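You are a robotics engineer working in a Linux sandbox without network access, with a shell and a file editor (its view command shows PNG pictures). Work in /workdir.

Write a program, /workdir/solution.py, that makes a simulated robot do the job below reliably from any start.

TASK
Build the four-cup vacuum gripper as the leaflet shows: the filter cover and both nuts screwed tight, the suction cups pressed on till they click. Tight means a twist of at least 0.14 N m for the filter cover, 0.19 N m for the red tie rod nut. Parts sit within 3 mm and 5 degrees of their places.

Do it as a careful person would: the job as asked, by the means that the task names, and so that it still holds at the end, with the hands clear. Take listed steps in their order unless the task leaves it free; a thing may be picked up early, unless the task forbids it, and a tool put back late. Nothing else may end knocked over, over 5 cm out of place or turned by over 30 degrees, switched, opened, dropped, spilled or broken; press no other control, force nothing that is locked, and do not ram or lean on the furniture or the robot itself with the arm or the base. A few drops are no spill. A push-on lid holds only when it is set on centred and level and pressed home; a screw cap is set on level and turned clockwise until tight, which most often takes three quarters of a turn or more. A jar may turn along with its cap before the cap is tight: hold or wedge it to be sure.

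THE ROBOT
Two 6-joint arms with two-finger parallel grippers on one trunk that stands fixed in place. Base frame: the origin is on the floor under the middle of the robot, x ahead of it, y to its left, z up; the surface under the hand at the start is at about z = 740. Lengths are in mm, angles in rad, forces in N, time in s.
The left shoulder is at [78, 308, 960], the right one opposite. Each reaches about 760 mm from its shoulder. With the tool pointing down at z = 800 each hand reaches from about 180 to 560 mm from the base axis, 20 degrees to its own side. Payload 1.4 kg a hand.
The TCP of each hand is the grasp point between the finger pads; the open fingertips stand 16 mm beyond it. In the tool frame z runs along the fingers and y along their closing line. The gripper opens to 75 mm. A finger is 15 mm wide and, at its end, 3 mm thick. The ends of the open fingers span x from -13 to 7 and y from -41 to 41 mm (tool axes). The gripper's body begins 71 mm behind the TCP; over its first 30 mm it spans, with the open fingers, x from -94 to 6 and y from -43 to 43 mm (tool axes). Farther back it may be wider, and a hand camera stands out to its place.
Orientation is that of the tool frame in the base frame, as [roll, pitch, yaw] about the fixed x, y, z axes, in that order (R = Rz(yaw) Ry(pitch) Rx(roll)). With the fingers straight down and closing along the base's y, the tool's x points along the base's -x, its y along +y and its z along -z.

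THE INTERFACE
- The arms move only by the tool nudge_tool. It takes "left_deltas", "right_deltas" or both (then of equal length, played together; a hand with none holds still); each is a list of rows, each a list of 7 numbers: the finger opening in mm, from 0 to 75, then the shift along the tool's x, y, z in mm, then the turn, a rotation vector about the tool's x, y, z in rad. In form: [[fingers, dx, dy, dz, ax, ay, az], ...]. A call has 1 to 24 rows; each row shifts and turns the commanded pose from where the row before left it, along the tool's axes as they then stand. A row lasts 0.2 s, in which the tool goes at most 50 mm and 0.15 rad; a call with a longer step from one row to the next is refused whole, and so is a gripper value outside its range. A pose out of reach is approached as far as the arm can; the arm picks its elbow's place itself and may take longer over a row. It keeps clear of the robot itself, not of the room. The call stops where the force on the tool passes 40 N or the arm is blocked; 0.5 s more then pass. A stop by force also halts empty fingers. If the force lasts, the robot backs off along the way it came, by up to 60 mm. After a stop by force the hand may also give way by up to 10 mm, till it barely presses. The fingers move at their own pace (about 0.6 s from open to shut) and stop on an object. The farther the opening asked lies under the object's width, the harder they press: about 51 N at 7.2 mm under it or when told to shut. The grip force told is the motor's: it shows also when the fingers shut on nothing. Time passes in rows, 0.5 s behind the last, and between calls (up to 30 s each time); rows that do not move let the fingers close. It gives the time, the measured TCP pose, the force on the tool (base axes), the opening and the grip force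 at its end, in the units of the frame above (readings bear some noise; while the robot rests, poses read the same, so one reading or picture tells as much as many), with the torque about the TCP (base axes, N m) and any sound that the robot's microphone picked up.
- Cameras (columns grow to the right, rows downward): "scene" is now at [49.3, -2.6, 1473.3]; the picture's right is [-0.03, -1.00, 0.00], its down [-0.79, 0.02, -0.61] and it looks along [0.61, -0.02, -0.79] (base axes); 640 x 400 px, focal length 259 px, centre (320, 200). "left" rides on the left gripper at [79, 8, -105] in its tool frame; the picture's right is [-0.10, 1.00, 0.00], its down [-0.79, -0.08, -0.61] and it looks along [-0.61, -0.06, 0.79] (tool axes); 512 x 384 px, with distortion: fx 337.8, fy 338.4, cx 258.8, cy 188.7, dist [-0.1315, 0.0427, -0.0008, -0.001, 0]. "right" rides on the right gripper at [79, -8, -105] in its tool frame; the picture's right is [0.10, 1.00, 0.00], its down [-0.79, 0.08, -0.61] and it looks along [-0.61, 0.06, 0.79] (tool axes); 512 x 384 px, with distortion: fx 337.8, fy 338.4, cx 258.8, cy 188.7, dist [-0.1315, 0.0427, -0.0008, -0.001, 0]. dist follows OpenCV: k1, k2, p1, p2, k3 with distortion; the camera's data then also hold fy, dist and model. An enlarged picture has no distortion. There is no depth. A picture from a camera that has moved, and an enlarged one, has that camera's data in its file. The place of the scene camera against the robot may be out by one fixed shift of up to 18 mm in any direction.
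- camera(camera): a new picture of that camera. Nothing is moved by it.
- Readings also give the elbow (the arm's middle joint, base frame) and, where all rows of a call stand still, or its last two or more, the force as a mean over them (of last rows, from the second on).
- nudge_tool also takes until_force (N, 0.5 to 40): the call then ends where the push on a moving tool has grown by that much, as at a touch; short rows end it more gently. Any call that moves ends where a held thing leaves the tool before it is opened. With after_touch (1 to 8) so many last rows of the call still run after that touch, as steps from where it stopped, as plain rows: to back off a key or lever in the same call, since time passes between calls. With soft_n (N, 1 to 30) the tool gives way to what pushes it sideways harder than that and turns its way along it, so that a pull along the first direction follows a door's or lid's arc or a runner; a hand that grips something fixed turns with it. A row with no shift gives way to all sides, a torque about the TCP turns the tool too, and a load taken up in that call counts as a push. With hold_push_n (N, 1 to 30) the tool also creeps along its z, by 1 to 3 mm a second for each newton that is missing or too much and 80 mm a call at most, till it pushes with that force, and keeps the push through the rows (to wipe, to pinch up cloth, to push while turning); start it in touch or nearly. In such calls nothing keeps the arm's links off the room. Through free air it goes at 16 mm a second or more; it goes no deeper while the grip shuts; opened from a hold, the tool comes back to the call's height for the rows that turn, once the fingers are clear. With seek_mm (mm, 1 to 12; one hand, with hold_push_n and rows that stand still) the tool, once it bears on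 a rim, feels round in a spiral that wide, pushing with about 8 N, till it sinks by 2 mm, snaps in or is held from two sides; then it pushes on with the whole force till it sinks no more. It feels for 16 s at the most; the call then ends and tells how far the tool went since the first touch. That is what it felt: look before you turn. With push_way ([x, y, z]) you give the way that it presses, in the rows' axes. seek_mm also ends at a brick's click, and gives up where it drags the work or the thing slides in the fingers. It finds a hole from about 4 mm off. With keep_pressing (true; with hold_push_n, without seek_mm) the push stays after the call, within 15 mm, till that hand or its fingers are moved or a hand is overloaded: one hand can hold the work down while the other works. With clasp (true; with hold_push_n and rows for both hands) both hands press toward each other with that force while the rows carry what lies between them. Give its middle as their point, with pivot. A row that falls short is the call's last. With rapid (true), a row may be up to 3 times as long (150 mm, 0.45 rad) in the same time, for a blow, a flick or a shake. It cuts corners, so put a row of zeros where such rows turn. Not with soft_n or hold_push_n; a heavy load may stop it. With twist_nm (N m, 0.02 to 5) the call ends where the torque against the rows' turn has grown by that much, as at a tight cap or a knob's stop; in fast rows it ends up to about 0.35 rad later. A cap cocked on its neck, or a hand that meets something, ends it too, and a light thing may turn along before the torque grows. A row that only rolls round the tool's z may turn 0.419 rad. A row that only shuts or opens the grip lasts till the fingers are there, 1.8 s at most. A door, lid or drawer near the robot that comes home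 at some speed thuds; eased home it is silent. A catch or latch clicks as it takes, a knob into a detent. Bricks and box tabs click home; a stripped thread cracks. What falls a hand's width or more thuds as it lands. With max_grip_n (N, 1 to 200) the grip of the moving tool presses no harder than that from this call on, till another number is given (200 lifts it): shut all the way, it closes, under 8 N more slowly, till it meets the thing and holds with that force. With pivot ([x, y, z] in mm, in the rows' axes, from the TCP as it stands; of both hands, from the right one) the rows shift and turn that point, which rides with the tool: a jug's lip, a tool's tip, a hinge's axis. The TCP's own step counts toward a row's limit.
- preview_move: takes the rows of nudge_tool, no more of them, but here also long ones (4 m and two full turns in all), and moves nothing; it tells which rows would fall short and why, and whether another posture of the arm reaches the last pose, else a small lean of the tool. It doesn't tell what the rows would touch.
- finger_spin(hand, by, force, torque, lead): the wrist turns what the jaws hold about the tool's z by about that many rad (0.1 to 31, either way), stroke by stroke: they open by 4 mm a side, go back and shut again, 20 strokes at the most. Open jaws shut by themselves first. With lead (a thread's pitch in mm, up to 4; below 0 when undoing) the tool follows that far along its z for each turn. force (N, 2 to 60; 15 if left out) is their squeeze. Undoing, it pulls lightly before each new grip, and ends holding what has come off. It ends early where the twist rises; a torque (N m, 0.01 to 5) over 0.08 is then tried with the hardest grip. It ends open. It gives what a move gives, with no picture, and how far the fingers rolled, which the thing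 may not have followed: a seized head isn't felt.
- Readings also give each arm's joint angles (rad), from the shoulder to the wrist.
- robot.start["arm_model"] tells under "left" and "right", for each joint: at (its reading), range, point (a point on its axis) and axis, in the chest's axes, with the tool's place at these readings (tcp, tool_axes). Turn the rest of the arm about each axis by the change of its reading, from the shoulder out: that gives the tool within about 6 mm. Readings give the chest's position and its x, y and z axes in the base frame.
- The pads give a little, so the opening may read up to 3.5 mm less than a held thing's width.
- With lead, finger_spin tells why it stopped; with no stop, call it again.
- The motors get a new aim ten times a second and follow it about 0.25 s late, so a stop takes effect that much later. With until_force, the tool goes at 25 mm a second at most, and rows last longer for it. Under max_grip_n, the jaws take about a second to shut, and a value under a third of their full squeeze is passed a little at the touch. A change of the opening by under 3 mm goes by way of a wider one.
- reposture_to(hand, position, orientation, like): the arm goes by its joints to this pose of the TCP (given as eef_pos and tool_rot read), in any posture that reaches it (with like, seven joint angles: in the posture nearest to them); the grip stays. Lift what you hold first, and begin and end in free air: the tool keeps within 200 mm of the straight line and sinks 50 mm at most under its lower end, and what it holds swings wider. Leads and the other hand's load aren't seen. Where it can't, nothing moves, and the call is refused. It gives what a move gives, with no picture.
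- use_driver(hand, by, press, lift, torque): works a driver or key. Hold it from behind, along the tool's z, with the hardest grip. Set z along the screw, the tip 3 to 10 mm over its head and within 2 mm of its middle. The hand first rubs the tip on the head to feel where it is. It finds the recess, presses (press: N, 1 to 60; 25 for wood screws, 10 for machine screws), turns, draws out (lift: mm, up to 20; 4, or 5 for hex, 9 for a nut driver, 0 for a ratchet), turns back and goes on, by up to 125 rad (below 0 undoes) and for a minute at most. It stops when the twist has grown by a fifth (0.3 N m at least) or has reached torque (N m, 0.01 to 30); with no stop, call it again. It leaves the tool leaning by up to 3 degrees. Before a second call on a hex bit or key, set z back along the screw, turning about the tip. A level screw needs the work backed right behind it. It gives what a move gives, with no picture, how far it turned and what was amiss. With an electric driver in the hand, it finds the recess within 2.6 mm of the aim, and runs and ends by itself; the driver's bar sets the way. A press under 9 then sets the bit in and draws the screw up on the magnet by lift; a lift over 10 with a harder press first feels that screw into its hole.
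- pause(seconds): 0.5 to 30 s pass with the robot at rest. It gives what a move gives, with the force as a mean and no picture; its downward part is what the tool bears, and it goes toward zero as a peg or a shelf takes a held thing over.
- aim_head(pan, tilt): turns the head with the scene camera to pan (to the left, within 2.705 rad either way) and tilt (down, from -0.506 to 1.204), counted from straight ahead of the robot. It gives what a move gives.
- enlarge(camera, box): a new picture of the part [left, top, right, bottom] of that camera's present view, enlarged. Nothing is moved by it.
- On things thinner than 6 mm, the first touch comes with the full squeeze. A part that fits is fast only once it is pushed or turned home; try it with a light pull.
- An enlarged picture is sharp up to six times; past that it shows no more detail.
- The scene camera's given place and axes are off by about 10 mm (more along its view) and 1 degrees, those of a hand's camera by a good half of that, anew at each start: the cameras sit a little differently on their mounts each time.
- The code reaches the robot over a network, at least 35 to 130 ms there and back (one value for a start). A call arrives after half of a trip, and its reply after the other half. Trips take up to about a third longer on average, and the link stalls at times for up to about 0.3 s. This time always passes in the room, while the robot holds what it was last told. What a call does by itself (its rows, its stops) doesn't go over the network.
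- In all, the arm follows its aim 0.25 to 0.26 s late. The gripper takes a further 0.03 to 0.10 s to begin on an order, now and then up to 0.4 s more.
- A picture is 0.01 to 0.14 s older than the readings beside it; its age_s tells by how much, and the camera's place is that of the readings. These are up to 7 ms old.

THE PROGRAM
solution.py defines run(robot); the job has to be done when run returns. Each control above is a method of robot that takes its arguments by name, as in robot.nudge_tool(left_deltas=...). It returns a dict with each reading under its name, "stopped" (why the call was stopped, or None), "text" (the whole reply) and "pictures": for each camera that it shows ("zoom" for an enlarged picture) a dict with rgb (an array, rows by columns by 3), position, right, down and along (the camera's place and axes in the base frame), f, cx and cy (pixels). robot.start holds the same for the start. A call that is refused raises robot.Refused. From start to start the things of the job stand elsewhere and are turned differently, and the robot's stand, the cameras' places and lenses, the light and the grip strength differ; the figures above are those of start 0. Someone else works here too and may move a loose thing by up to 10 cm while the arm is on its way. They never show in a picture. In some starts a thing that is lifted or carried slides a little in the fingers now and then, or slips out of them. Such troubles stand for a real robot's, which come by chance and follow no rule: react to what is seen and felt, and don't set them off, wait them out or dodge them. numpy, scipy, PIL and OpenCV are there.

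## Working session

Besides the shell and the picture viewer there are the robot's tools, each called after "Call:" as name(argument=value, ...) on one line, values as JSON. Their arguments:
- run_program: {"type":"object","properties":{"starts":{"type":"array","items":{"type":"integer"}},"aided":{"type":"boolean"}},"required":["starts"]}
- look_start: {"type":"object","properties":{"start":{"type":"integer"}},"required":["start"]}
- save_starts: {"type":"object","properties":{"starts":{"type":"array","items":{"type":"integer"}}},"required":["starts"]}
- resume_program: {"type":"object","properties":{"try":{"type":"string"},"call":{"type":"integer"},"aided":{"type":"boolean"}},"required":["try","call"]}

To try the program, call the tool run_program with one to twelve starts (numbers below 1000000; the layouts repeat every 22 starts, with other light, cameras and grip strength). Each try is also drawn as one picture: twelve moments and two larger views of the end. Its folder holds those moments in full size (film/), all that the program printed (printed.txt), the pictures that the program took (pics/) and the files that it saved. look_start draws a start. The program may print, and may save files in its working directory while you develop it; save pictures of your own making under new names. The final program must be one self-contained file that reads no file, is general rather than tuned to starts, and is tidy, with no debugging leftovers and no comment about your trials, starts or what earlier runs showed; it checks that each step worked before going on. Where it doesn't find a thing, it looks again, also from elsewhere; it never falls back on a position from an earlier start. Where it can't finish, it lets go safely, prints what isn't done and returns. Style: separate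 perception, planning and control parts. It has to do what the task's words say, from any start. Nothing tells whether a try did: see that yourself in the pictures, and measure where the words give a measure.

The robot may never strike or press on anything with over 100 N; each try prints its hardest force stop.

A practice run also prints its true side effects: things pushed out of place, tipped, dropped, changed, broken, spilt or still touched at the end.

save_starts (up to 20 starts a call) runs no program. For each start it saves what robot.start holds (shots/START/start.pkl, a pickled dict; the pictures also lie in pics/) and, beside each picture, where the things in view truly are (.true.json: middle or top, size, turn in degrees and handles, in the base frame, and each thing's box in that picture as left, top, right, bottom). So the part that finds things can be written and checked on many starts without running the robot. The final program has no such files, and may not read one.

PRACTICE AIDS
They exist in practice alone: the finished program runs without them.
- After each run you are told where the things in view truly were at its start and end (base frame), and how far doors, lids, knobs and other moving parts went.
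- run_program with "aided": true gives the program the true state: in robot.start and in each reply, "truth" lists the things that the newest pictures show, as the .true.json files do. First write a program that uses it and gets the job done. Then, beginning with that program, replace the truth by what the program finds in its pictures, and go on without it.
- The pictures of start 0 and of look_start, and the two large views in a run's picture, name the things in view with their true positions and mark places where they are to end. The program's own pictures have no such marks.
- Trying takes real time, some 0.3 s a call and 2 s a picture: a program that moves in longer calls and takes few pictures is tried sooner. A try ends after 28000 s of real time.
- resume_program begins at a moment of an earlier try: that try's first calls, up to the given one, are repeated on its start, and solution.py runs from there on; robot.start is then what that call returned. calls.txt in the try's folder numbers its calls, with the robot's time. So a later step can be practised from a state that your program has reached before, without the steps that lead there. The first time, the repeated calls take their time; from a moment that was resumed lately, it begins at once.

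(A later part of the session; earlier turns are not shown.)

```bash
cd /workdir; cat src/c_parts.py
```

```text
# ======================================================================================
# The kit: its parts, its two boards, the places of the leaflet, and the robot's hand
# ======================================================================================

TABLE_Z = 740.0
ROD_X, ROD_TOP, STATIONS = 80.0, 112.0, (-40.0, 40.0, -120.0, 120.0)
BOARD_SIZE, BOARD_TOP = vec(280, 240), 8.0


class Kind:
    """A sort of thing; a round one has its foot at the origin and its axis along z.

    grip         (z, width) of the place where it is held from its top; side_grip, low_grip: from its side, from its foot
    grip_play    how far above that place the fingers may hold it
    free_fall    how far above its seat it may be let go
    waist        (z, height above the ground, tilt) of the point that it rests about when it lies on its side
    steadiness   how far it may be tilted and still settle upright
    torque       the twist from which on it counts as tight, if it has a thread
    squeeze      the force that it is held with
    weight       in N, where it bends the arm
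    """

    def __init__(self, name, shape, material, grip=None, waist=None, reversible=False, low_grip=None, side_grip=None,
                 grip_play=3.5, free_fall=3.5, steadiness=12, torque=0.0, squeeze=20.0, weight=0.0):
        self.name, self.shape, self.material, self.waist, self.reversible = name, shape, material, waist, reversible
        self.grip, self.side_grip, self.low_grip = grip, side_grip or grip, low_grip or side_grip or grip
        self.grip_play, self.free_fall = grip_play, free_fall
        self.steadiness, self.topple_cost, self.torque = steadiness * RAD, 0.5 * (steadiness < 5), torque
        self.squeeze, self.weight = squeeze, weight
        self.height = float(shape.extremes[:, 2].max())

    @property
    def round(self):
        return self.waist is not None

    def grip_place(self, slant):
        """Where it is held by fingers at this angle to its axis."""
        return self.grip if abs(slant) < 57 * RAD else self.side_grip if abs(slant) < 117 * RAD else self.low_grip

    def upright(self, spot, yaw=0.0):
        return Pose(rot_z(yaw), spot)

    def inverted(self, spot):
        return Pose(rot_y(math.pi), spot + self.height * UP)

    def lying(self, spot, yaw):
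        z, height, tilt = self.waist
        R = rot_z(yaw) @ rot_y(tilt * RAD)
        return Pose(R, spot + height * UP - z * R[:, 2])


def flange_shape():
    plate = [(88 + 12 * math.cos(a), 13 + 12 * math.sin(a)) for a in np.linspace(0, 90, 5) * RAD]
    quarter = plate + [(52 * math.cos(a), 52 * math.sin(a)) for a in np.linspace(28.7, 90, 9) * RAD]
    half = quarter + [(-x, y) for x, y in quarter[-2::-1]]
    rim = half + [(-x, -y) for x, y in half]
    shape = Shape().block([(sx * x, sy * y, z) for x, y in plate for sx in (1, -1) for sy in (1, -1) for z in (0, 12)], METAL)
    shape.lathe([(52, 0), (52, 12), (0, 12)], METAL, smooth=(0, 1)).box(72, 38, 12, 28, BLUE)
    shape.lines += [((*a, z), (*b, z)) for a, b in zip(rim, rim[1:] + rim[:1]) for z in (0, 12)]
    shape.lathe([(11.8, 28), (11.8, 34), (10.2, 34), (9, 32.7), (9, 28.1, HOLE), (0, 28.1, HOLE)], BRASS, smooth=(2, 4))
    for x in (-ROD_X, ROD_X):
        shape.lathe([(4, 12), (4, 101), (4.3, 101), (4.3, 110.5), (3, ROD_TOP), (0, ROD_TOP)], MIRROR, (x, 0), smooth=(1, 2, 3))
    for at in itertools.product((-25, 25), (-35, 35)):
        shape.lathe([(3.5, 12), (2.1, 14), (0, 14)], HOLE, at, smooth=(1,))
    return shape


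def carrier_shape():
    shape = Shape().box(270, 32, 0, 10, BLACK)
    for x in (-ROD_X, ROD_X):
        shape.lathe([(11, 10), (11, 36), (4.6, 36), (0, 36)], BLACK, (x, 0))
    for x in STATIONS:
        shape.lathe([(6.45, 10), (6.45, 17.5), (5.6, 17.5), (4.35, 16.1), (0, 16, HOLE)], BRASS, (x, 0), smooth=(2,))
    return shape


def keeper_shape():
    shape = Shape().box(270, 28, 0, 8, METAL)
    for x in (-ROD_X, ROD_X) + STATIONS:
        shape.bore(x, 6.8 if x in STATIONS else 4.7, 8)
    return shape


def board_shape(material, pegs, sockets=()):
    shape = Shape().box(*BOARD_SIZE, 0, BOARD_TOP, material)
    for x, y, radius, top in pegs:
        shape.lathe([(radius, BOARD_TOP), (radius, top), (0, top)], METAL, (x, y))
    for at in sockets:
        shape.lathe([(9.5, BOARD_TOP), (9.5, 26), (4.5, 26), (0, 26, HOLE)], METAL, at)
    return shape


def leaflet_shape():
    sheet = Pose(rot_y(25 * RAD))([(0, -212, 1), (0, 212, 1), (0, 212, 305), (0, -212, 305)])
    shape = Shape().block(np.r_[sheet, sheet + (3, 0, -1)], PAPER)
    shape.lines += [(sheet[k - 1], sheet[k]) for k in range(4)]
    return shape


PEG_ROWS = (-87, -29, 29, 87)
BOARDS = [Kind('green board', board_shape(GREEN, [(100, -80, 3.3, 22), (40, -80, 3.3, 22), (-20, -80, 3.3, 18)]), GREEN),
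          Kind('beige board', board_shape(BEIGE, [(35, y, 6, 13) for y in PEG_ROWS] + [(-30, y, 3, 14) for y in PEG_ROWS]
                                          + [(-92, y, 3.3, 18) for y in (-40, 40)], [(100, y) for y in PEG_ROWS]), BEIGE)]
LEAFLET = Kind('leaflet', leaflet_shape(), PAPER)
FLANGE = Kind('flange', flange_shape(), BLUE, (23, 38), steadiness=3, squeeze=60.0, weight=6.9)
FLANGE_NECK = (35, 23.6)
CARRIER = Kind('carrier bar', carrier_shape(), BLACK, (7, 32), grip_play=4, free_fall=5, steadiness=3, squeeze=60.0, weight=1.3)
KEEPER = Kind('keeper bar', keeper_shape(), METAL, (7, 28), grip_play=4, free_fall=5, steadiness=3, squeeze=60.0, weight=0.8)
FILTER = Kind('filter element', Shape().lathe(
    [(0, 0, HOLE), (4, 0, HOLE), (7.7, 0), (7.7, 2), (8.35, 2), (8.35, 24), (7.7, 24), (7.7, 26), (4, 26), (0, 26, HOLE)],
    WHITE, smooth=(3, 4, 5, 6)), WHITE, (22, 16.2), (13, 8.2, 90), reversible=True)
COVER = Kind('filter cover', Shape().lathe(
    [(0, 0), (12.4, 0, HOLE), (15.5, 0), (15.5, 3), (15.9, 3), (15.9, 18.5), (15.5, 18.5), (15.3, 21), (13.5, 23.5), (0, 23.5)],
    BRASS, smooth=(3, 4, 5, 6, 7)), BRASS, (15, 31.5), (11, 15.8, 90), torque=0.14)
SPACER = Kind('spacer', Shape().lathe(
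    [(0, 0), (4.5, 0, HOLE), (10.9, 0), (10.9, 44, MIRROR), (5.75, 44), (4.5, 42.9), (0, 42.9, HOLE)],
    METAL), METAL, (36, 21.6), (22, 10.9, 90), reversible=True, free_fall=20, steadiness=6)
SPRING = Kind('spring', Shape().lathe(
    [(6.95, 1), (8.7, 1), (8.7, 19), (6.95, 19), (6.95, 1)], WIRE, smooth=(0, 4)), WIRE, (13, 17.4), (10, 8.7, 90), reversible=True)
PLUNGER = Kind('plunger', Shape().lathe(
    [(0, 0), (4, 0, MIRROR), (4, 32.2, MIRROR), (10, 32.2), (10, 37.3), (6, 37.3), (6, 50.9), (4.65, 52.4),
     (3.5, 52.4), (3.5, 59.2), (2.3, 60.5), (0, 60.5)], BRASS), BRASS, (47.5, 12), (34.5, 10.2, 85), side_grip=(34.7, 20), steadiness=3)
NUT = Kind('nut', Shape().lathe(
    [(0, 0), (4.3, 0, HOLE), (9, 0), (9, 3), (7.5, 3), (7.5, 18.7), (12.8, 18.7), (12.8, 30.2), (12, 31), (0, 31)],
    RED, smooth=(7,)), RED, (25, 25.2), (19, 12.7, 85), torque=0.19)
CUP = Kind('suction cup', Shape().lathe(
    [(0, 0), (3.7, 0, HOLE), (9, 0), (9, 10.2), (8, 11.2), (13.5, 15), (8.1, 18), (16, 23.9), (15.7, 25), (0, 23)],
    TEAL, smooth=(4, 6)), TEAL, (21, 32), (15, 12.9, 72), low_grip=(13.5, 27))


class Slot:
    """The place of one part in the frame of the flange, and the height from which on it is a close fit."""

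    def __init__(self, kind, x, z, mouth):
        self.kind, self.at, self.depth = kind, vec(x, 0, z), mouth - z


SLOTS = ([Slot(FILTER, 0, 20, 34), Slot(COVER, 0, 28, 34)]
         + [Slot(SPACER, x, 12, ROD_TOP) for x in (-ROD_X, ROD_X)] + [Slot(CARRIER, 0, 56, ROD_TOP)]
         + [Slot(SPRING, x, 66, 73.5) for x in STATIONS] + [Slot(PLUNGER, x, 53.3, 73.5) for x in STATIONS]
         + [Slot(KEEPER, 0, 92, ROD_TOP)] + [Slot(NUT, x, 100, ROD_TOP) for x in (-ROD_X, ROD_X)]
         + [Slot(CUP, x, 105.7, 113.8) for x in STATIONS])

PAD = vec(-1, 0, 9.5)

# Sections through a finger, in the tool frame: z, near x, far x, thickness, and how far the inner
# face falls back at the near and at the far edge.
FINGER = [(16, 6, -6.7, 2.8, 0, 0), (-11, 6.1, -28.9, 7.6, 0, 0.7), (-44.5, 6.3, -60.6, 21.7, 2, 3.2),
          (-52, 7, -96, 27, 2.5, 4), (-72, 7, -96, 27, 2.5, 4)]


def nominal_mount(hand):
    s = SIDE[hand]
    axes = np.array([[-0.097 * s, 0.995, 0], [-0.787, -0.077 * s, -0.612], [-0.609, -0.06 * s, 0.791]])
    return Pose(Rotation.from_matrix(axes.T).as_matrix(), (79, 8 * s, -105))


def finger_sections(opening, side, margin=0.0):
    return [[(x, side * (opening / 2 + y), z + margin)
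             for x, y in ((near + margin, inner - margin), (near + margin, thick + margin),
                          (far - margin, thick + margin), (far - margin, back - margin))]
            for z, near, far, thick, inner, back in FINGER]


def finger_shape(opening, sections=3, margin=0.0):
    """Both fingers in the tool frame, with those of their edges that stand out in the hand's picture."""
    shape = Shape()
    for side in (-1, 1):
        corners = finger_sections(opening, side, margin)[:sections]
        for a, b in zip(corners, corners[1:]):
            shape.block(a + b, BLACK)
            shape.lines += [(a[1], b[1]), (a[3], b[3])]
        shape.lines += [(corners[0][0], corners[0][1]), (corners[0][0], corners[0][3])]
    return shape


def hand_shape(opening, margin):
    """All of the hand that hides things from its camera."""
    rack = list(itertools.product((-96, 7 + margin), (-70, 70), (-59 + margin, -90)))
    return finger_shape(opening, len(FINGER), margin).block(rack, BLACK)
```

```bash
cd /workdir; cat src/h_plan.py
```

```text
# ======================================================================================
# Planning: room for the hand, grips, transfers and routes
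# ======================================================================================

MARGINS = (2, 4, 7, 11, 16)
TIP, SHANK, BODY = range(3)
PLAIN, OFF_MIDDLE, ASKEW = range(3)
HEADROOM = vec(1.5, 3, 4)
SPARE_OPENING, ROOM_COST = (7, 11, 17), (0.6, 0.2, 0.0)
LEANS, FINE_LEANS = np.arange(-42, 73, 6) * RAD, np.arange(-42, 73, 3) * RAD
SKEWS = np.arange(-45, 46, 15) * RAD
DIRECTIONS = np.arange(24) * 15 * RAD
SLANT_STEP, LONGEST_RUN = 3 * RAD, 10
SITE_AREA = np.array([(x * sx, y * sy, 0.6) for x, y in ((165, 50), (50, 80)) for sx in (1, -1) for sy in (1, -1)])
TRAVEL_FLOOR, NO_LOAD = TABLE_Z + 68, np.zeros((0, 3))
HAND_BOXES = [((-96, -46, -101), (8, 46, -54)), ((-74, -30, -235), (-14, 30, -101)),
              ((-14, -12, -124), (80, 12, -112)), ((73, -22, -132), (92, 22, -103)), ((92, -22, -132), (102, 22, -122))]


@functools.lru_cache(maxsize=64)
def hand_cloud(opening):
    """Points on the hand in the tool frame, and for each whether it belongs to a TIP, a SHANK or the BODY."""
    fingers = []
    for side in (-1, 1):
        sections = np.array(finger_sections(opening, side)[:3])
        for a, b, count, across in ((*sections[:2], 7, 4), (*sections[1:], 5, 7)):
            for near_inner, near_outer, far_outer, far_inner in np.linspace(a, b, count):
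                fingers += [np.linspace(near_inner, far_inner, across), np.linspace(near_outer, far_outer, across)]
    fingers = np.concatenate(fingers)
    body = np.concatenate([box_surface(low, high, 14) for low, high in HAND_BOXES])
    return np.r_[fingers, body], np.r_[np.where(fingers[:, 2] > -1, TIP, SHANK), np.full(len(body), BODY)]


def motor_cloud(hand, R, p, q):
    """For a stack of tool poses, points on the underside of the motor that stands out from the wrist."""
    swing, pitch = -SIDE[hand] * q[:, 0], q[:, 1:4].sum(1) - math.pi
    along = np.c_[np.cos(swing) * np.cos(pitch), np.sin(swing) * np.cos(pitch), -np.sin(pitch)]
    middles = (R @ (-TOOL_OFFSET, 0, -TOOL_LENGTH) + p)[:, None] + vec(40, 75)[:, None] * along[:, None]
    shell = np.array([(0, 0, -34)] + [27 * heading(a) - 22 * UP for a in DIRECTIONS[::4]])
    return (middles[:, :, None] + shell).reshape(len(q), -1, 3)


class Relief:
    """The height of all that stands around, as seen from above, widened by each of the margins."""

    LOW, CELLS = vec(100, -800), (800, 1700)

    def __init__(self, things, pieces=()):
        pieces = list(pieces) + [thing.pose(piece) for thing in things for piece in thing.shape.pieces]
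        self.layers = np.zeros((len(MARGINS), *self.CELLS), np.int16)
        for piece in sorted(pieces, key=lambda corners: corners[:, 2].max()):
            hull = cv2.convexHull(np.round(16 * (piece[:, :2] - self.LOW)[:, ::-1]).astype(np.int32))
            height = round(10 * (piece[:, 2].max() - TABLE_Z))
            for layer, margin in zip(self.layers, MARGINS):
                cv2.fillConvexPoly(layer, hull, height, shift=4)
                cv2.polylines(layer, [hull], True, height, 2 * margin - 1, shift=4)

    def above(self, points, layer):
        """How high points are over what stands under them."""
        cells = np.clip(points[..., :2] - self.LOW + 0.5, 0, np.subtract(self.CELLS, 1)).astype(int)
        return points[..., 2] - TABLE_Z - self.layers[layer, cells[..., 0], cells[..., 1]] / 10

    def clearance(self, hand, R, p, q, opening, room):
        """For a stack of tool poses, by how much the hand could sink with margins to spare; room is 0, 1 or 2."""
        points, level = hand_cloud(round(opening))
        hand_gap = self.above(points @ R.transpose(0, 2, 1) + p[:, None], level + room) - HEADROOM[level]
        return np.minimum(hand_gap.min(1), self.above(motor_cloud(hand, R, p, q), -1).min(1) - HEADROOM[BODY])


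@functools.lru_cache(maxsize=None)
def own_relief(kind):
    thing = Thing(kind, Pose(None, (500, 0, TABLE_Z)))
    return thing.pose, Relief([thing])


def clears_itself(thing, R, p):
    """For a stack of tool poses, whether the body of the hand stays off the long thing that it holds."""
    pose, relief = own_relief(thing.kind)
    points, level = hand_cloud(0)
    return relief.above((pose * thing.pose.inv())(points[level == BODY] @ R.transpose(0, 2, 1) + p[:, None]), 1).min(1) > 1


class Grip:
    """A tool pose at which a hand can take or leave a resting thing. Grips of the same channel whose slants
    are equal hold the thing in the same way; the slant is the angle between the fingers and its axis."""

    def __init__(self, thing, hand, hold, pose, opening, cost):
        self.thing, self.hand, self.channel, self.pose, self.opening, self.cost = thing, hand, (hand, hold.channel), pose, opening, cost
        self.slant = slant_of(pose.R.T @ thing.pose.axis)
        self.place = hold.place or thing.kind.grip_place(self.slant)


def slant_of(axis_in_tool):
    return math.atan2(-axis_in_tool[0], -axis_in_tool[2])


class Hold:
    """A way to hold a resting thing with the tool upright: the x of the fingers on the thing, their direction,
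    the skew by which they turn the thing as they close, and the place that they grip if it is a shallow one."""

    def __init__(self, channel, x, direction, skew=0.0, place=None):
        self.channel, self.x, self.direction, self.skew, self.place = channel, x, direction + skew, skew, place

    def cost(self, lean):
        shallow = 0.3 + 8 * lean ** 2 if self.place else 0.0
        return min((self.x / 30) ** 2, abs(self.x) / 40) + 2 * abs(self.skew) + 0.5 * lean ** 2 + shallow


def holds_of(thing, daring):
    """The ways to hold a resting thing: PLAIN ones, those OFF_MIDDLE too, or even ASKEW."""
    def across(offsets, skews):
        return [Hold(offset, sense * offset, thing.pose.yaw + (1 - sense) * math.pi / 2, skew)
                for offset in offsets for sense in (1, -1) for skew in skews]

    skews = SKEWS if daring == ASKEW else [0.0]
    if thing.kind is FLANGE:
        return across(range(-20, 21, 10), [0.0]) + [Hold(f'neck {k % 12}', 0, thing.pose.yaw + turn, place=FLANGE_NECK)
                                                    for k, turn in enumerate(DIRECTIONS) if abs(math.sin(turn)) > 0.4]
    if not thing.kind.round:
        return across(range(-100, 101, 20) if daring else (-20, 0, 20), skews)
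    if thing.lying:
        return [Hold(0, 0, azimuth(thing.pose.axis) + turn, skew) for turn in (0, math.pi) for skew in skews]
    return [Hold(0, 0, direction) for direction in np.arange(0, 360, 5 if daring == ASKEW else 15) * RAD]


def other_way_round(thing):
    return thing.at(thing.pose * Pose(rot_y(math.pi), thing.kind.height * UP))


class Planner:
    """Answers questions of reach and room for the table as it stands."""

    def __init__(self, world, models, things):
        wall = world.table.frame(list(itertools.product((-400, 900), (-world.table.half - 5, -2000), (1000,))))
        trunk = np.array(list(itertools.product((0, 150), (-420, 420), (905,))))
        kept_free = [] if world.site is None else [world.site(SITE_AREA)]
        self.world, self.models, self.relief = world, models, Relief(things, [wall, trunk] + kept_free)

    def grips(self, thing, most_rise, lift=60.0, leans=LEANS, daring=PLAIN):
        """All grips on a resting thing from which the hand can rise by `lift`. It may have to stay higher
        than it should, by `most_rise` at the most."""
        tilt = np.eye(3) if thing.kind.round else turn_onto(UP, thing.pose.axis)
        holds = [hold for hold in holds_of(thing, daring) if self.can_swing(thing, hold)]
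        leaning = np.array([tool_axes(0, lean) for lean in leans])
        R = np.concatenate([tilt @ rot_z(hold.direction) @ leaning for hold in holds])
        holds, awkward = zip(*[(hold, hold.cost(lean)) for hold in holds for lean in leans])
        x, skews, heights, widths = np.transpose([(hold.x, abs(hold.skew), *(hold.place or thing.kind.grip_place(slant_of(axis))))
                                                  for hold, axis in zip(holds, thing.pose.axis @ R)])
        widths = np.round(widths / np.cos(skews) + 20 * np.tan(skews), 1)
        p = thing.pose(np.c_[x, 0 * x, heights]) - R @ PAD
        found = []
        for hand, model in self.models.items():
            q = model.rough_joints(R, p)
            slack = np.minimum(joint_slack(q), joint_slack(model.rough_joints(R, p + lift * UP)))
            for width in set(widths):
                near = np.flatnonzero((slack > (0.02 if daring == ASKEW else 0.07)) & (widths == width))
                if not thing.kind.round:
                    near = near[clears_itself(thing, R[near], p[near])]
                if not len(near):
                    continue
                openings = np.minimum(width + np.array(SPARE_OPENING), 75)
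                rises = np.array([np.maximum(0, -self.relief.clearance(hand, R[near], p[near], q[near], opening, room))
                                  for room, opening in enumerate(openings)])
                costs = np.where(rises <= most_rise, np.array(ROOM_COST)[:, None] + 0.3 * rises / most_rise, np.inf)
                for k, room, cost, rise in zip(near, costs.argmin(0), costs.min(0), rises.T):
                    if np.isfinite(cost):
                        found.append(Grip(thing, hand, holds[k], Pose(R[k], p[k] + rise[room] * UP), openings[room],
                                          cost + awkward[k] + 0.5 * ramp(slack[k], 0.4, 0.05)))
        return found

    def can_swing(self, thing, hold):
        """Whether a bar has room to turn as the fingers close on it askew."""
        if thing.kind.round or not hold.skew:
            return True
        spine, pivot = np.c_[np.arange(-135, 136, 5), np.zeros((55, 2))], thing.pose((hold.x, 0, 0))
        points = np.concatenate([thing.pose.turned_about(rot_z(share * hold.skew), pivot)(spine) for share in np.linspace(0, 1, 12)])
        return self.world.table.holds(points).all() and self.relief.above(points, 0).min() > -2

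    def rise(self, hand, pose, opening):
        """How much higher than at this pose the hand has to stay."""
        q = self.models[hand].joints(pose)
        if joint_slack(q) < -0.05:
            return math.inf
        return max(0.0, -self.relief.clearance(hand, pose.R[None], pose.p[None], q[None], opening, 0)[0])

    def turning_range(self, thing, hand):
        """An unbroken run of upright grips on a seated screw part, in clockwise order."""
        grips = {round(azimuth(-grip.pose.R[:, 0]) / DIRECTIONS[1]) % len(DIRECTIONS): grip
                 for grip in self.grips(thing, 2.0, 40.0, [0.0]) if grip.hand == hand}
        runs = [list(itertools.takewhile(bool, (grips.get((first - k) % len(DIRECTIONS)) for k in range(len(DIRECTIONS)))))
                for first in grips]
        run = max(runs, key=len, default=[])
        return run[max(0, len(run) - LONGEST_RUN) // 2:][:LONGEST_RUN]

    def seating_goals(self, seated, depth=0.0):
        """The grips with which a part can be put in its place, each with its cost and its tolerated tilt."""
        if seated.kind.torque:
            runs = [self.turning_range(seated, hand) for hand in self.models]
            return [(run[0], 4 / (len(run) - 1), SLANT_STEP) for run in runs if len(run) >= 4]
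        return [(grip, grip.cost + (grip.slant / (30 * RAD)) ** 2 * (seated.kind is not FLANGE), SLANT_STEP)
                for grip in self.grips(seated, seated.kind.free_fall, depth + 45)]

    def resting_goals(self, kind):
        """As seating_goals, for putting a part down anywhere out of the way."""
        return [(grip, grip.cost + stopover_cost(stop), tolerated_tilt(stop))
                for stop in self.stopovers(kind) for grip in self.grips(stop, kind.grip_play, daring=OFF_MIDDLE)]

    def free_spots(self, radius):
        """Spots on the bare table, well apart and within easy reach, that have the most room around them."""
        x, y = np.mgrid[0:Relief.CELLS[0]:5, 0:Relief.CELLS[1]:5]
        ground = np.dstack([x + Relief.LOW[0], y + Relief.LOW[1], np.full(x.shape, TABLE_Z)])
        room = 5 * cv2.distanceTransform((self.relief.layers[0, ::5, ::5] == 0).astype(np.uint8), cv2.DIST_L2, 5)
        worth = np.where(self.world.table.holds(ground, radius + 25) & (room > radius + 8), np.minimum(room, 110), -np.inf)
        reach = {hand: np.linalg.norm((ground - shoulder(hand))[..., :2], axis=-1) for hand in SIDE}
        spots = []
        for hands in [list(SIDE)] * 3 + [[hand] for hand in SIDE] * 2:
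            score = worth - sum(np.maximum(0, np.abs(reach[hand] - 350) - 80) for hand in hands)
            if np.isfinite(score.max()):
                spots.append(ground[np.unravel_index(score.argmax(), score.shape)])
                worth[np.linalg.norm(ground - spots[-1], axis=-1) < 70] = -np.inf
        return spots

    def stopovers(self, kind):
        """The places and poses in which a part might be set down for a new grip."""
        if kind.round:
            return [Thing(kind, pose) for spot in self.free_spots(kind.height / 2 + 10)
                    for pose in [kind.upright(spot)] + [kind.lying(spot, yaw) for yaw in DIRECTIONS[::2]]]
        things = [Thing(kind, kind.upright(spot, yaw)) for spot in self.free_spots(25) for yaw in DIRECTIONS[:12]]
        return [thing for thing in things if self.has_room(thing)]

    def has_room(self, thing):
        """Whether a long thing would rest on the bare table with some room around it."""
        points = thing.pose(footprint(thing.kind))
        return self.world.table.holds(points, 8).all() and self.relief.above(points, 3).min() > -0.5

    def taking_grips(self, thing, daring=PLAIN):
        ways = [thing, other_way_round(thing)] if thing.lying and thing.kind.reversible else [thing]
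        play, leans = (thing.kind.grip_play + 1.5, FINE_LEANS) if daring else (thing.kind.grip_play, LEANS)
        return [grip for way in ways for grip in self.grips(way, play, 60.0, leans, daring)]

    def grip_like(self, grip, thing):
        """The grip on a thing that has been seen anew that comes closest to an earlier one, or None."""
        for daring in (PLAIN, ASKEW):
            alike = [(norm(other.pose.twist_to(grip.pose)[3:]) + 0.1 * other.cost, other) for other in self.taking_grips(thing, daring)
                     if other.channel == grip.channel and abs(wrap(other.slant - grip.slant)) < 4 * RAD
                     and norm(other.pose.twist_to(grip.pose)[3:]) < 0.3]
            if alike:
                return min(alike, key=lambda pair: pair[0])[1]
        return None

    def leaving_pose(self, load, grip):
        """The tool pose that sets a load down like the thing of a grip, and how much higher the hand has to stay."""
        righting = rotvec(turn_onto((grip.pose * load.pose).axis, grip.thing.pose.axis))
        ground = grip.thing.pose(load.shape.extremes)[:, 2].min()
        for share in (1.0, 0.6, 0.3, 0.0):
            pose = Pose(rot(share * righting) @ grip.pose.R, grip.pose.p)
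            rest = load.at(pose * load.pose)
            pose = pose.shifted((grip.thing.middle - rest.middle) * (1, 1, 0) + (ground - rest.pose(load.shape.extremes)[:, 2].min()) * UP)
            rise = self.rise(grip.hand, pose, grip.opening)
            if rise < 2.0:
                break
        return (pose, rise) if rise < 15 else (grip.pose, 3.0)

    def hindrance(self, things):
        """A part that can be set aside and stands close to one of the things; best one whose removal frees it."""
        world, pairs = self.world, []
        for thing, other in itertools.product(things, world.loose):
            gap = cdist(outline_of(thing)[:, :2], outline_of(other)[:, :2]).min()
            if other is not thing and gap < 170:
                frees = thing is not world.assembly and Planner(world, self.models, world.things(thing, other)).taking_grips(thing, ASKEW)
                pairs.append((gap - 200 * bool(frees), other))
        for cost, other in sorted(pairs, key=lambda pair: pair[0]):
            planner = Planner(world, self.models, world.things(*[other] * (not other.kind.round)))
            if cost < 80 and planner.transfer([other], planner.resting_goals(other.kind)):
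                return other
        return None

    def transfer(self, things, goals):
        """The first leg of the cheapest way to bring one of the things to one of the goals, by way of
        stopovers if need be: its cost, the thing, the grip that takes it and the grip that leaves it; or None."""
        def takes(daring):
            return [(thing, grip) for thing in things for grip in self.taking_grips(thing, daring)]

        plain = takes(PLAIN)
        best = cheapest_leg(plain, goals)
        if not goals or best and best[0] < 1.3 + min(goal[1] for goal in goals):
            return best
        rests, leaves = self.resting_goals(things[0].kind), goals
        for _ in range(3):
            onward, remaining = onward_costs(leaves), collections.defaultdict(lambda: math.inf)
            for grip, _, _ in rests:
                remaining[grip.thing] = min(remaining[grip.thing], grip.cost + onward(grip)[0])
            leaves = goals + [(grip, cost + remaining[grip.thing], tilt) for grip, cost, tilt in rests]
        return cheapest_leg(plain, leaves) or cheapest_leg(takes(ASKEW), leaves)

    def ladder(self, hand, q):
        """Readings that lift the tool step by step, drawing it in where the arm would be too short."""
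        model, rungs = self.models[hand], [q]
        pose = model.tool(q)
        inward = unit((shoulder(hand) - pose.p) * (1, 1, 0))
        for lift in range(30, 271, 30):
            tries = [model.joints(pose.shifted(lift * UP + back * inward)) for back in range(0, max(1, lift - 50), 15)]
            rungs += [q for q in tries if joint_slack(q) > 0][:1]
        return rungs

    def is_clear(self, hand, start, end, opening, load, gap=12):
        """Whether the hand and the points of its load stay well clear on a straight line of the joints."""
        q = np.linspace(start, end, 2 + int(np.abs(end - start).max() / 0.04))
        poses = [self.models[hand].tool(each) for each in q]
        R, p = np.array([pose.R for pose in poses]), np.array([pose.p for pose in poses])
        points = np.r_[hand_cloud(round(opening))[0], load] @ R.transpose(0, 2, 1) + p[:, None]
        points = np.concatenate([points, motor_cloud(hand, R, p, q)], axis=1)
        return points[..., 2].min() > TRAVEL_FLOOR and self.relief.above(points, -1).min() > gap

    def route(self, hand, start, end, opening, load, detour=True):
        """Corners, as joint readings, of a way up from one place, across and down to another; or None."""
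        def is_clear(a, b):
            return self.is_clear(hand, a, b, opening, load)

        up, down = self.ladder(hand, start), self.ladder(hand, end)
        clear_up, clear_down = ([k for k, q in enumerate(rungs) if is_clear(q, q)] for rungs in (up, down))
        for i, j in sorted(itertools.product(clear_up, clear_down), key=sum):
            if is_clear(up[i], down[j]):
                return [up[1:i + 1], [down[j]], down[:j][::-1]]
        for reach, height in ((290, 100), (330, 20), (250, 190)) * detour:
            swing = -SIDE[hand] * (start[0] + end[0]) / 2
            via = self.models[hand].joints(Pose(tool_axes(swing, 0.3), shoulder(hand) + reach * heading(swing) + height * UP))
            legs = [self.route(hand, a, b, opening, load, False) for a, b in ((start, via), (via, end))]
            if None not in legs:
                return legs[0] + legs[1]
        return None


def outline_of(thing):
    """Points that cover a thing as seen from above."""
    return thing.pose(np.concatenate(thing.shape.pieces) if thing.kind.round else footprint(thing.kind))


def stopover_cost(thing):
    return 1.0 + (0.5 if thing.lying else thing.kind.topple_cost)


def tolerated_tilt(thing):
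    """How far from its resting pose a part may be tilted as it is let go."""
    return 27 * RAD if thing.lying else thing.kind.steadiness


def onward_costs(leaves):
    """From (grip, cost, tolerated tilt) of the ways to leave a part, a function that gives the cost of the
    best of them, and its grip, for a part that has been taken with some grip."""
    table, turn = {}, round(2 * math.pi / SLANT_STEP)
    for grip, cost, tolerance in leaves:
        most = round(tolerance / SLANT_STEP)
        for off in range(-most, most + 1):
            key = grip.channel, (round(grip.slant / SLANT_STEP) + off) % turn
            total = cost + 0.6 * (off / max(most, 1)) ** 2
            if total < table.get(key, (math.inf,))[0]:
                table[key] = total, grip
    return lambda grip: table.get((grip.channel, round(grip.slant / SLANT_STEP) % turn), (math.inf, None))


def cheapest_leg(takes, leaves):
    onward = onward_costs(leaves)
    legs = [(grip.cost + onward(grip)[0], thing, grip, onward(grip)[1]) for thing, grip in takes if onward(grip)[1]]
    return min(legs, key=lambda leg: leg[0], default=None)


def building_sites(world, models):
    """Poses of the flange at which the arms can screw on it, best first, with the loose parts in the way of each."""
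    fixed = Planner(world, models, world.boards + [world.leaflet])
    outlines = [outline_of(part) for part in world.loose]
    sites = []
    for x, y, yaw in itertools.product(range(300, 441, 10), range(-140, 141, 10), range(60, 121, 10)):
        flange = Thing(FLANGE, Pose(rot_z(yaw * RAD), (x, y, TABLE_Z)))
        reaches = [sorted(norm((flange.pose((along, 0, 0)) - shoulder(hand))[:2]) for hand in SIDE) for along in (-ROD_X, 0, ROD_X)]
        if max(reach[0] for reach in reaches) > 445 or not fixed.has_room(flange):
            continue
        gaps = []
        for outline in outlines:
            local = np.abs(flange.pose.inv()(outline)[:, :2])
            gaps.append(min(np.linalg.norm(np.maximum(local - (135, 24), 0), axis=1).min(), np.hypot(*local.T).min() - 45))
        cost = sum((1.5 + part.kind.topple_cost + 3 * (not part.kind.round)) if gap < 28 else 0.8 * ramp(gap, 80, 28)
                   for part, gap in zip(world.loose, gaps))
        cost += sum(ramp(near, 400, 445) + ramp(far, 440, 600) for near, far in reaches) + abs(yaw - 90) / 60
        sites.append((cost, flange, [part for part, gap in zip(world.loose, gaps) if gap < 28]))
    return sorted(sites, key=lambda site: site[0])


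def viewpoints(planner, hand, landmarks, count):
    """Joint readings, as unlike each other as can be, at which the hand's camera looks at one of the landmarks."""
    model, gaze, found = planner.models[hand], unit((-0.45, 0, 0.9)), []
    for landmark, direction, lean, distance in itertools.product(landmarks, DIRECTIONS, (-0.4, -0.1, 0.2, 0.5), (280, 340)):
        R = tool_axes(direction, lean)
        pose = Pose(R, landmark - R @ (distance * gaze + model.mount.p))
        q = model.joints(pose)
        if joint_slack(q) > 0.15 and pose.p[2] > TABLE_Z + 130 and planner.is_clear(hand, q, q, 75, NO_LOAD, 40):
            found.append(q)
    found = np.array(found).reshape(-1, 6)
    weighted, chosen = found * (2, 1, 1, 1, 1.5, 0.6), []
    apart = -np.linalg.norm(weighted - weighted.mean(0), axis=1)
    for k in range(min(count, len(found))):
        chosen.append(apart.argmax())
        apart = np.linalg.norm(weighted[:, None] - weighted[chosen], axis=2).min(1)
    return found[chosen]
```

```bash
cd /workdir; cat src/i_control.py src/j_job.py
```

```text
# ======================================================================================
# Control: the robot's calls
# ======================================================================================

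ROW_SHIFT, ROW_TURN, MOST_ROWS = 45.0, 0.14, 24
HAND_PICTURE, SCENE_PICTURE = vec(512, 384), vec(640, 400)


def picture_pose(picture):
    axes = np.c_[picture['right'], picture['down'], picture['along']]
    return Pose(Rotation.from_matrix(axes).as_matrix(), picture['position'])


class Rig:
    """The robot and its newest readings."""

    def __init__(self, robot):
        self.robot, self.reading, self.clicks = robot, robot.start, 0

    def call(self, name, **arguments):
        try:
            reply = getattr(self.robot, name)(**arguments)
        except self.robot.Refused as refusal:
            raise Setback(f'the robot refused {name}: {refusal}')
        if 'left_eef_pos' in reply:
            self.reading = reply
        self.clicks += 'click' in reply['text']
        return reply

    def enlarge(self, camera, box):
        return self.call('enlarge', camera=camera, box=[float(edge) for edge in box])['pictures']['zoom']

    def scan_table(self):
        """The table in one picture, stitched from enlargements by the scene camera, and that camera's pose."""
        whole = self.call('camera', camera='scene')['pictures']['scene']
        view = View(whole, picture_pose(whole))
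        corners = view.project([(x, y, TABLE_Z + 10) for x in (185, 860) for y in (-660, 780)])
        low, high = np.maximum(corners.min(0), 0), np.minimum(corners.max(0), SCENE_PICTURE)
        tile = SCENE_PICTURE / 4
        counts = np.ceil((high - low - (20, 15)) / (tile - (20, 15))).astype(int)
        starts = [np.linspace(low[k], high[k] - tile[k], counts[k]).round() for k in range(2)]
        return stitch([self.enlarge('scene', (u, v, u + tile[0], v + tile[1])) for v in starts[1] for u in starts[0]]), view.pose


class Arm:
    """Moves one hand by its true pose, and looks through its camera.

    The joints are soft. `push` is the downward force that the hand is meant to put on what it touches, or
    minus the weight that it carries; the command leads the joints by as much as they give way under it.
    A move counts from where the arm is; one that goes `onward` counts from where the last one was aimed,
    so that whatever a touch has kept the arm from doing is taken back."""

    def __init__(self, rig, hand):
        self.rig, self.hand, self.model = rig, hand, ArmModel(hand)
        self.lens = rig.reading['pictures'][hand]
        self.opening, self.balance, self.load, self.hold = 75.0, np.ones(3), None, None
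        self.push, self.aim = 0.0, self.q
        outward = SIDE[hand] * 0.55
        self.parking = self.joints(Pose(tool_axes(outward, 0.55), shoulder(hand) + 290 * heading(outward) + 190 * UP))

    def read(self, name):
        return self.rig.reading[f'{self.hand}_{name}']

    @property
    def read_pose(self):
        return Pose(Rotation.from_euler('xyz', self.read('tool_rot')).as_matrix(), self.read('eef_pos'))

    @property
    def q(self):
        pose = self.read_pose
        q = joints_for(self.hand, pose.R, pose.p)
        return np.delete(self.read('joint angles'), 2) if np.isnan(q).any() else q

    @property
    def pose(self):
        return self.model.tool(self.q)

    @property
    def width(self):
        return float(self.read('grip_width'))

    @property
    def twist(self):
        """The torque against a clockwise turn."""
        return float(self.read('ft_torque')[2])

    @property
    def held(self):
        """The load at its place in the base frame."""
        return self.load.at(self.pose * self.load.pose)

    @property
    def parked(self):
        return np.abs(self.q - self.parking).max() < 0.1

    def joints(self, pose):
        q = self.model.joints(pose)
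        if np.isnan(q).any():
            raise Setback('a pose is out of reach')
        return q

    def send(self, rows, **options):
        """Plays rows till they end or the robot stops; gives the reason for the stop, or None."""
        for first in range(0, len(rows), MOST_ROWS):
            reply = self.rig.call('nudge_tool', **{self.hand + '_deltas': rows[first:first + MOST_ROWS]}, **options)
            if reply['stopped']:
                self.push, self.aim = min(self.push, 0.0), self.q
                return reply['stopped']
        return None

    def grip(self, opening, **options):
        self.opening = opening
        self.send([[float(opening)] + [0.0] * 6], **options)

    def play(self, path, push=None, onward=False, **options):
        """Goes through joint readings, one a row, and on the first rows changes over to a new push."""
        change = 0.0 if push is None else push - self.push
        pushes = self.push + change * np.minimum(1, np.arange(len(path) + 1) / min(len(path), 1 + abs(change) // 3))
        poses = [tool_pose(self.hand, q + giving(self.hand, q, -force * UP))
                 for q, force in zip([self.aim if onward else self.q] + list(path), pushes)]
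        steps = [a.inv() * b for a, b in zip(poses, poses[1:])]
        self.push, self.aim = pushes[-1], path[-1]
        return self.send([[float(value) for value in (self.opening, *step.p, *rotvec(step.R))] for step in steps], **options)

    def travel(self, corners, pace=1.0):
        """Goes through joint readings in straight lines of the joints."""
        path, last = [], self.q
        for corner in corners:
            for count in itertools.count(1):
                leg = list(np.linspace(last, corner, count + 1))
                poses = [tool_pose(self.hand, q) for q in leg]
                steps = np.array([a.twist_to(b) for a, b in zip(poses, poses[1:])])
                if np.all(np.linalg.norm(steps.reshape(-1, 2, 3), axis=2) <= pace * vec(ROW_SHIFT, ROW_TURN)):
                    break
            path, last = path + leg[1:], corner
        return self.play(path)

    def move(self, goal, step=6.0, push=None, onward=False):
        """Goes to a pose in a straight line, by about so many mm a row, starting and ending gently."""
        start = self.model.tool(self.aim) if onward else self.pose
        twist, change = start.twist_to(goal), 0.0 if push is None else abs(push - self.push)
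        count = math.ceil(max(norm(twist[:3]) / step, norm(twist[3:]) / (step * 0.005), change / 3, 3))
        shares = 0.5 - 0.5 * np.cos(np.r_[1:count + 1, count] * math.pi / count)
        return self.play([self.joints(start.nudged(twist * share)) for share in shares], push, onward)

    def descend(self, goal, heights):
        """Comes down toward a pose by stages; each one corrects what the friction of the joints has left."""
        for height in heights:
            self.move(goal.shifted(height * UP))

    def press(self, push):
        self.move(self.model.tool(self.aim), push=push, onward=True)

    def seek(self, radius, push=5.0):
        """Lets the robot feel round for the mouth that the load rests beside, and push it in."""
        way = [float(value) for value in self.pose.R.T @ -UP]
        self.send([[float(self.opening)] + [0.0] * 6] * 2, hold_push_n=push, seek_mm=radius, push_way=way)
        force = self.read('wrist_force')[2]
        self.push, self.aim = force if force > 3 else 0.0, self.q

    def roll(self, goal, step, push=None, onward=False, **options):
        """Goes to a pose by turning evenly about the vertical, by about so many rad a row."""
        start = self.model.tool(self.aim) if onward else self.pose
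        twist = start.twist_to(goal)
        count = max(2, math.ceil(norm(twist[3:]) / step), math.ceil(norm(twist[:3]) / 4))
        return self.play([self.joints(start.nudged(twist * k / count)) for k in range(1, count + 1)], push, onward, **options)

    def relax(self):
        """Stops pressing on what the hand touches."""
        self.move(self.pose, push=0.0, onward=True)

    def box_around(self, points, least):
        """The part of the camera's plain picture, at least so many pixels wide, that shows some points."""
        local = self.model.camera(self.q).inv()(points)
        flat = local[:, :2] / np.maximum(local[:, 2:], 20)
        square = np.minimum((flat ** 2).sum(1, keepdims=True), 1.2)
        k1, k2 = self.lens['dist'][:2]
        pixels = flat * (1 + k1 * square + k2 * square ** 2) * self.lens['f'] + (self.lens['cx'], self.lens['cy'])
        size = HAND_PICTURE * np.clip((np.ptp(pixels, axis=0) / HAND_PICTURE).max(), least / HAND_PICTURE[0], 1)
        low = np.clip((pixels.min(0) + pixels.max(0) - size) / 2, 0, HAND_PICTURE - size)
        return (*low, *(low + size))

    def look(self, points=None, least=128):
        """A view through the hand's camera, enlarged to the given points if there are any."""
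        box = (0, 0, *HAND_PICTURE) if points is None else self.box_around(points, least)
        screens = [(hand_shape(self.width, 0.7), self.model.mount.inv())]
        return View(self.rig.enlarge(self.hand, box), self.model.camera(self.q), self.balance, screens)


# ======================================================================================
# Control: getting ready, and handling the parts
# ======================================================================================

HOVER = 40.0
SEARCH_POINTS = [vec(x, y, TABLE_Z) for x in (650, 480, 310) for y in (-300, -80, 140, -520, 360, 560)]


class Handler:
    """Looks at the table, and takes and leaves things with either arm."""

    def __init__(self, robot):
        self.rig, self.world = Rig(robot), World()
        self.arms = {hand: Arm(self.rig, hand) for hand in SIDE}
        self.models = {hand: arm.model for hand, arm in self.arms.items()}

    def planner(self, *without):
        return Planner(self.world, self.models, self.world.things(*without))

    def go(self, arm, q):
        """Brings an arm to some joint readings by a way that is clear, with the other arm out of that way."""
        for other in self.arms.values():
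            if other is not arm:
                self.park(other)
        self.travel(arm, q)

    def travel(self, arm, q):
        load = arm.load.pose(box_surface(*arm.load.shape.box_corners[[0, -1]], 15)) if arm.load else NO_LOAD
        legs = self.planner().route(arm.hand, arm.q, q, max(arm.opening, arm.width), load)
        if legs is None:
            raise Setback('no clear way for the arm was found')
        stopped = arm.travel([corner for leg in legs if leg for corner in leg + leg[-1:]], 0.7 if arm.load else 1.0)
        if stopped:
            raise Setback(f'the arm was stopped on its way: {stopped}')

    def park(self, arm):
        if self.world.table is None:
            arm.travel([arm.parking])
        elif not arm.parked:
            self.travel(arm, arm.parking)

    def survey(self):
        """Finds everything on the table anew."""
        for arm in self.arms.values():
            self.park(arm)
        self.rig.call('aim_head', pan=0.0, tilt=1.0)
        view = self.world.read(*self.rig.scan_table())
        overview(self, view)  #dev

    def search(self, kind):
        """Looks for a part of which none is known, from the head and then through the hands' cameras."""
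        self.survey()
        for point in SEARCH_POINTS:
            if self.world.parts(kind):
                return
            arm = min(self.arms.values(), key=lambda arm: norm(point - shoulder(arm.hand)))
            for q in viewpoints(self.planner(), arm.hand, [point], 1):
                arm.opening = 75.0
                self.go(arm, q)
                view = self.take_bearing(arm)
                self.world.add_round_parts(view, 1.0)
                shot(self, arm, view, self.world.bodies(), [], 'search')  #dev
        if not self.world.parts(kind):
            raise Setback(f'no {kind.name} is to be seen')

    def get_ready(self):
        """Finds the things on the table, and by the large ones where the hands truly are."""
        world = self.world
        self.survey()
        before = world.boards + [world.assembly]
        for arm in self.arms.values():
            self.calibrate(arm)
        self.survey()
        for old, new in zip(before, world.boards + [world.assembly]):
            if norm(old.middle - new.middle) > 4 or abs(math.sin(old.pose.yaw - new.pose.yaw)) > 0.04:
                raise Setback(f'the {old.kind.name} has been moved')

    def calibrate(self, arm):
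        """Learns where a hand and its camera truly are, from views of the flange and the nearer board."""
        flange = self.world.assembly.pose.p
        board = min((board.pose.p for board in self.world.boards), key=lambda p: norm(p - shoulder(arm.hand)))
        arm.model.forget()
        arm.opening = 75.0
        for landmarks in ([flange], [(flange + board) / 2, board]):
            for q in viewpoints(self.planner(), arm.hand, landmarks, 5):
                self.go(arm, q)
                if not arm.model.seat_weight.any():
                    self.find_fingers(arm)
                self.take_bearing(arm)
        say('calibrated', len(arm.model.sightings), np.array([norm(m) for m in arm.model.misfits()]))  #dev
        if len(arm.model.sightings) < 5 or not arm.model.seat_weight.any():
            raise Setback(f'the {arm.hand} camera does not recognise the table')

    def find_fingers(self, arm):
        shots = []
        for opening in (20.0, 75.0):
            arm.grip(opening)
            shots.append((arm.look().picture, arm.width))
        seat, information, support = locate_fingers(shots[::-1], arm.model.mount)
        if support > 0.7:
            arm.model.learn_seat(seat, information)

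    def take_bearing(self, arm):
        """Improves the model of an arm from what its camera sees now, and gives that view."""
        world, view = self.world, arm.look()
        if not arm.model.sightings:
            arm.balance = table_balance(view, TABLE_POINTS)
            view = View(view.picture, view.pose, arm.balance, view.screens)
        fit = locate_camera(view, world.bodies(world.leaflet), [world.leaflet.body], len(arm.model.sightings) < 5)
        if fit.support > 0.62:
            arm.model.learn(arm.q, view.pose, fit.information)
        view.pose = arm.model.camera(arm.q)
        return view

    def sight(self, arm, thing):
        """A thing at the pose where the hand's camera finds it, close to where it was thought to be."""
        view = arm.look(thing.pose(thing.shape.box_corners), 256)
        sighting = sight_part(view, thing, self.world)
        shot(self, arm, view, [sighting.thing.body], self.world.bodies(thing), 'sight')  #dev
        say('sight', thing.kind.name, round(sighting.fit.support, 2), round(float(sighting.share), 2), tw(thing.pose, sighting.thing.pose), versus(sighting.thing))  #dev
        if sighting.share < 0.22 or sighting.fit.support < 0.35:
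            self.world.forget(thing)
            raise Setback(f'the {thing.kind.name} is not where it was')
        return self.world.replace(thing, sighting.thing)

    def take(self, thing, grip):
        """Picks a thing up with the grip that comes closest to the planned one, unless a close look calls for a new plan."""
        arm, kind = self.arms[grip.hand], thing.kind
        arm.opening = grip.opening
        self.go(arm, arm.joints(grip.pose.shifted(HOVER * UP)))
        thing = self.sight(arm, thing)
        grip = self.planner(*[thing] * (not kind.round)).grip_like(grip, thing)
        if grip is None:
            return False
        arm.opening = grip.opening
        top = thing.pose(thing.shape.extremes)[:, 2].max() if kind.round else 0.0
        clear = max(6.0, top + 3 - grip.pose((0, 0, 16))[2])
        arm.descend(grip.pose, (clear + 6, clear, 0))
        say('at grip', tw(arm.pose, grip.pose))  #dev
        arm.grip(0.0, max_grip_n=kind.squeeze)
        arm.load, arm.hold = pinched(grip.thing.at(arm.pose.inv() * grip.thing.pose), grip.place), grip
        self.world.remove(thing)
        if abs(arm.width - grip.place[1]) > 4:
            say('width', arm.width, grip.place[1])  #dev
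            self.let_go(arm, grip.opening)
            raise Setback(f'the fingers missed the {kind.name}')
        arm.move(arm.pose.shifted(HOVER * UP), 7, -kind.weight)
        self.inspect(arm)
        return True

    def check_hold(self, arm):
        if arm.width < arm.hold.place[1] - 8:
            kind, arm.load = arm.load.kind, None
            raise Setback(f'the {kind.name} has slipped out of the fingers')

    def inspect(self, arm):
        """Finds how the load lies in the fingers."""
        held = arm.held
        view = arm.look(held.pose(held.shape.box_corners), 170)
        self.check_hold(arm)
        pose, support = sight_load(view, held, arm.pose, self.world.bodies())
        arm.load = held.at(arm.pose.inv() * pose)
        shot(self, arm, view, [arm.held.body], [], 'load')  #dev
        pad = Pose(None, arm.hold.place[0] * UP)  #dev
        say('load', round(support, 2), tw(arm.pose.inv() * held.pose * pad, arm.load.pose * pad), 'at', (arm.load.pose * pad).p, arm.width, versus(arm.held))  #dev

    def let_go(self, arm, opening, rise=HOVER):
        arm.grip(min(75.0, opening))
        arm.load = None
        arm.move(arm.pose.shifted(rise * UP), 8, 0.0)

    def put_down(self, arm, grip):
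        """Leaves the load on the table, as near to the resting pose of the planned grip as the hand allows."""
        self.go(arm, arm.joints(grip.pose.shifted(25 * UP)))
        self.inspect(arm)
        pose, rise = self.planner().leaving_pose(arm.load, grip)
        say('put down', rise)  #dev
        arm.descend(pose.shifted(max(0.0, rise - 1.5) * UP), (10, 4, -2 if rise < 1.5 else 0))
        arm.relax()
        rest = arm.held
        self.let_go(arm, grip.opening)
        return self.sight(arm, self.world.add(settled(rest, grip.thing)))

    def fetch(self, things, goals_of):
        """Takes one of some things of a kind, by way of stopovers if need be, with a grip that suits one of
        the goals that a planner is asked for. Gives the arm and the grip of that goal."""
        world, kind = self.world, things[0].kind
        for _ in range(10):
            planner = self.planner(*things * (not kind.round))
            goals = goals_of(planner)
            leg = planner.transfer(things, goals)
            if leg is None:
                self.make_room(things, bool(goals))
                continue
            _, thing, taking, leaving = leg
            arm, last = self.arms[taking.hand], any(leaving is goal[0] for goal in goals)
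            say('PLAN', kind.name, thing.middle, desc(taking), '>', desc(leaving), round(leg[0], 1), 'final' if last else 'stop')  #dev
            if not self.take(thing, taking):
                things = [world.assembly if kind is FLANGE else world.loose[-1]]
            elif last:
                return arm, leaving
            else:
                things = [self.put_down(arm, leaving)]
        raise Setback(f'the {kind.name} could not be brought into the right grip')

    def set_aside(self, thing):
        self.put_down(*self.fetch([thing], lambda planner: planner.resting_goals(thing.kind)))

    def make_room(self, things, seat_is_free):
        """Sets aside a part that keeps the hand from some things, or from the assembly."""
        hindrance = self.planner().hindrance(things if seat_is_free else [self.world.assembly])
        say('HINDRANCE', hindrance and (hindrance.kind.name, hindrance.middle))  #dev
        if hindrance is None:
            raise Setback(f'no way was found to handle the {things[0].kind.name}')
        self.set_aside(hindrance)

    def free_hands(self):
        """Puts down whatever a hand still holds."""
        for arm in self.arms.values():
            if arm.load:
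                arm.grip(0.0)
                if arm.width < arm.hold.place[1] - 8:
                    arm.load = None
                else:
                    self.put_down(arm, onward_costs(self.planner().resting_goals(arm.load.kind))(arm.hold)[1] or arm.hold)


def pinched(load, place):
    """A load as the closing fingers leave it: midway between them and square to their pads."""
    if not load.kind.round and place != FLANGE_NECK:
        point, across = load.pose((load.pose.inv()(PAD)[0], 0, place[0])), load.pose.R[:, 1]
        turn = turn_onto(across, vec(0, math.copysign(1, across[1]), 0))
    else:
        point, turn = load.pose(place[0] * UP), turn_onto(load.pose.axis, load.pose.axis * (1, 0, 1))
    return load.at(load.pose.turned_about(turn, point).shifted((0, -point[1], 0)))


def settled(thing, planned):
    """A thing that has been let go near a planned resting pose, as it comes to rest."""
    pose = Pose(turn_onto(thing.pose.axis, planned.pose.axis) @ thing.pose.R, planned.pose.p)
    return thing.at(pose.shifted((thing.middle - pose(thing.shape.middle)) * (1, 1, 0)))
```

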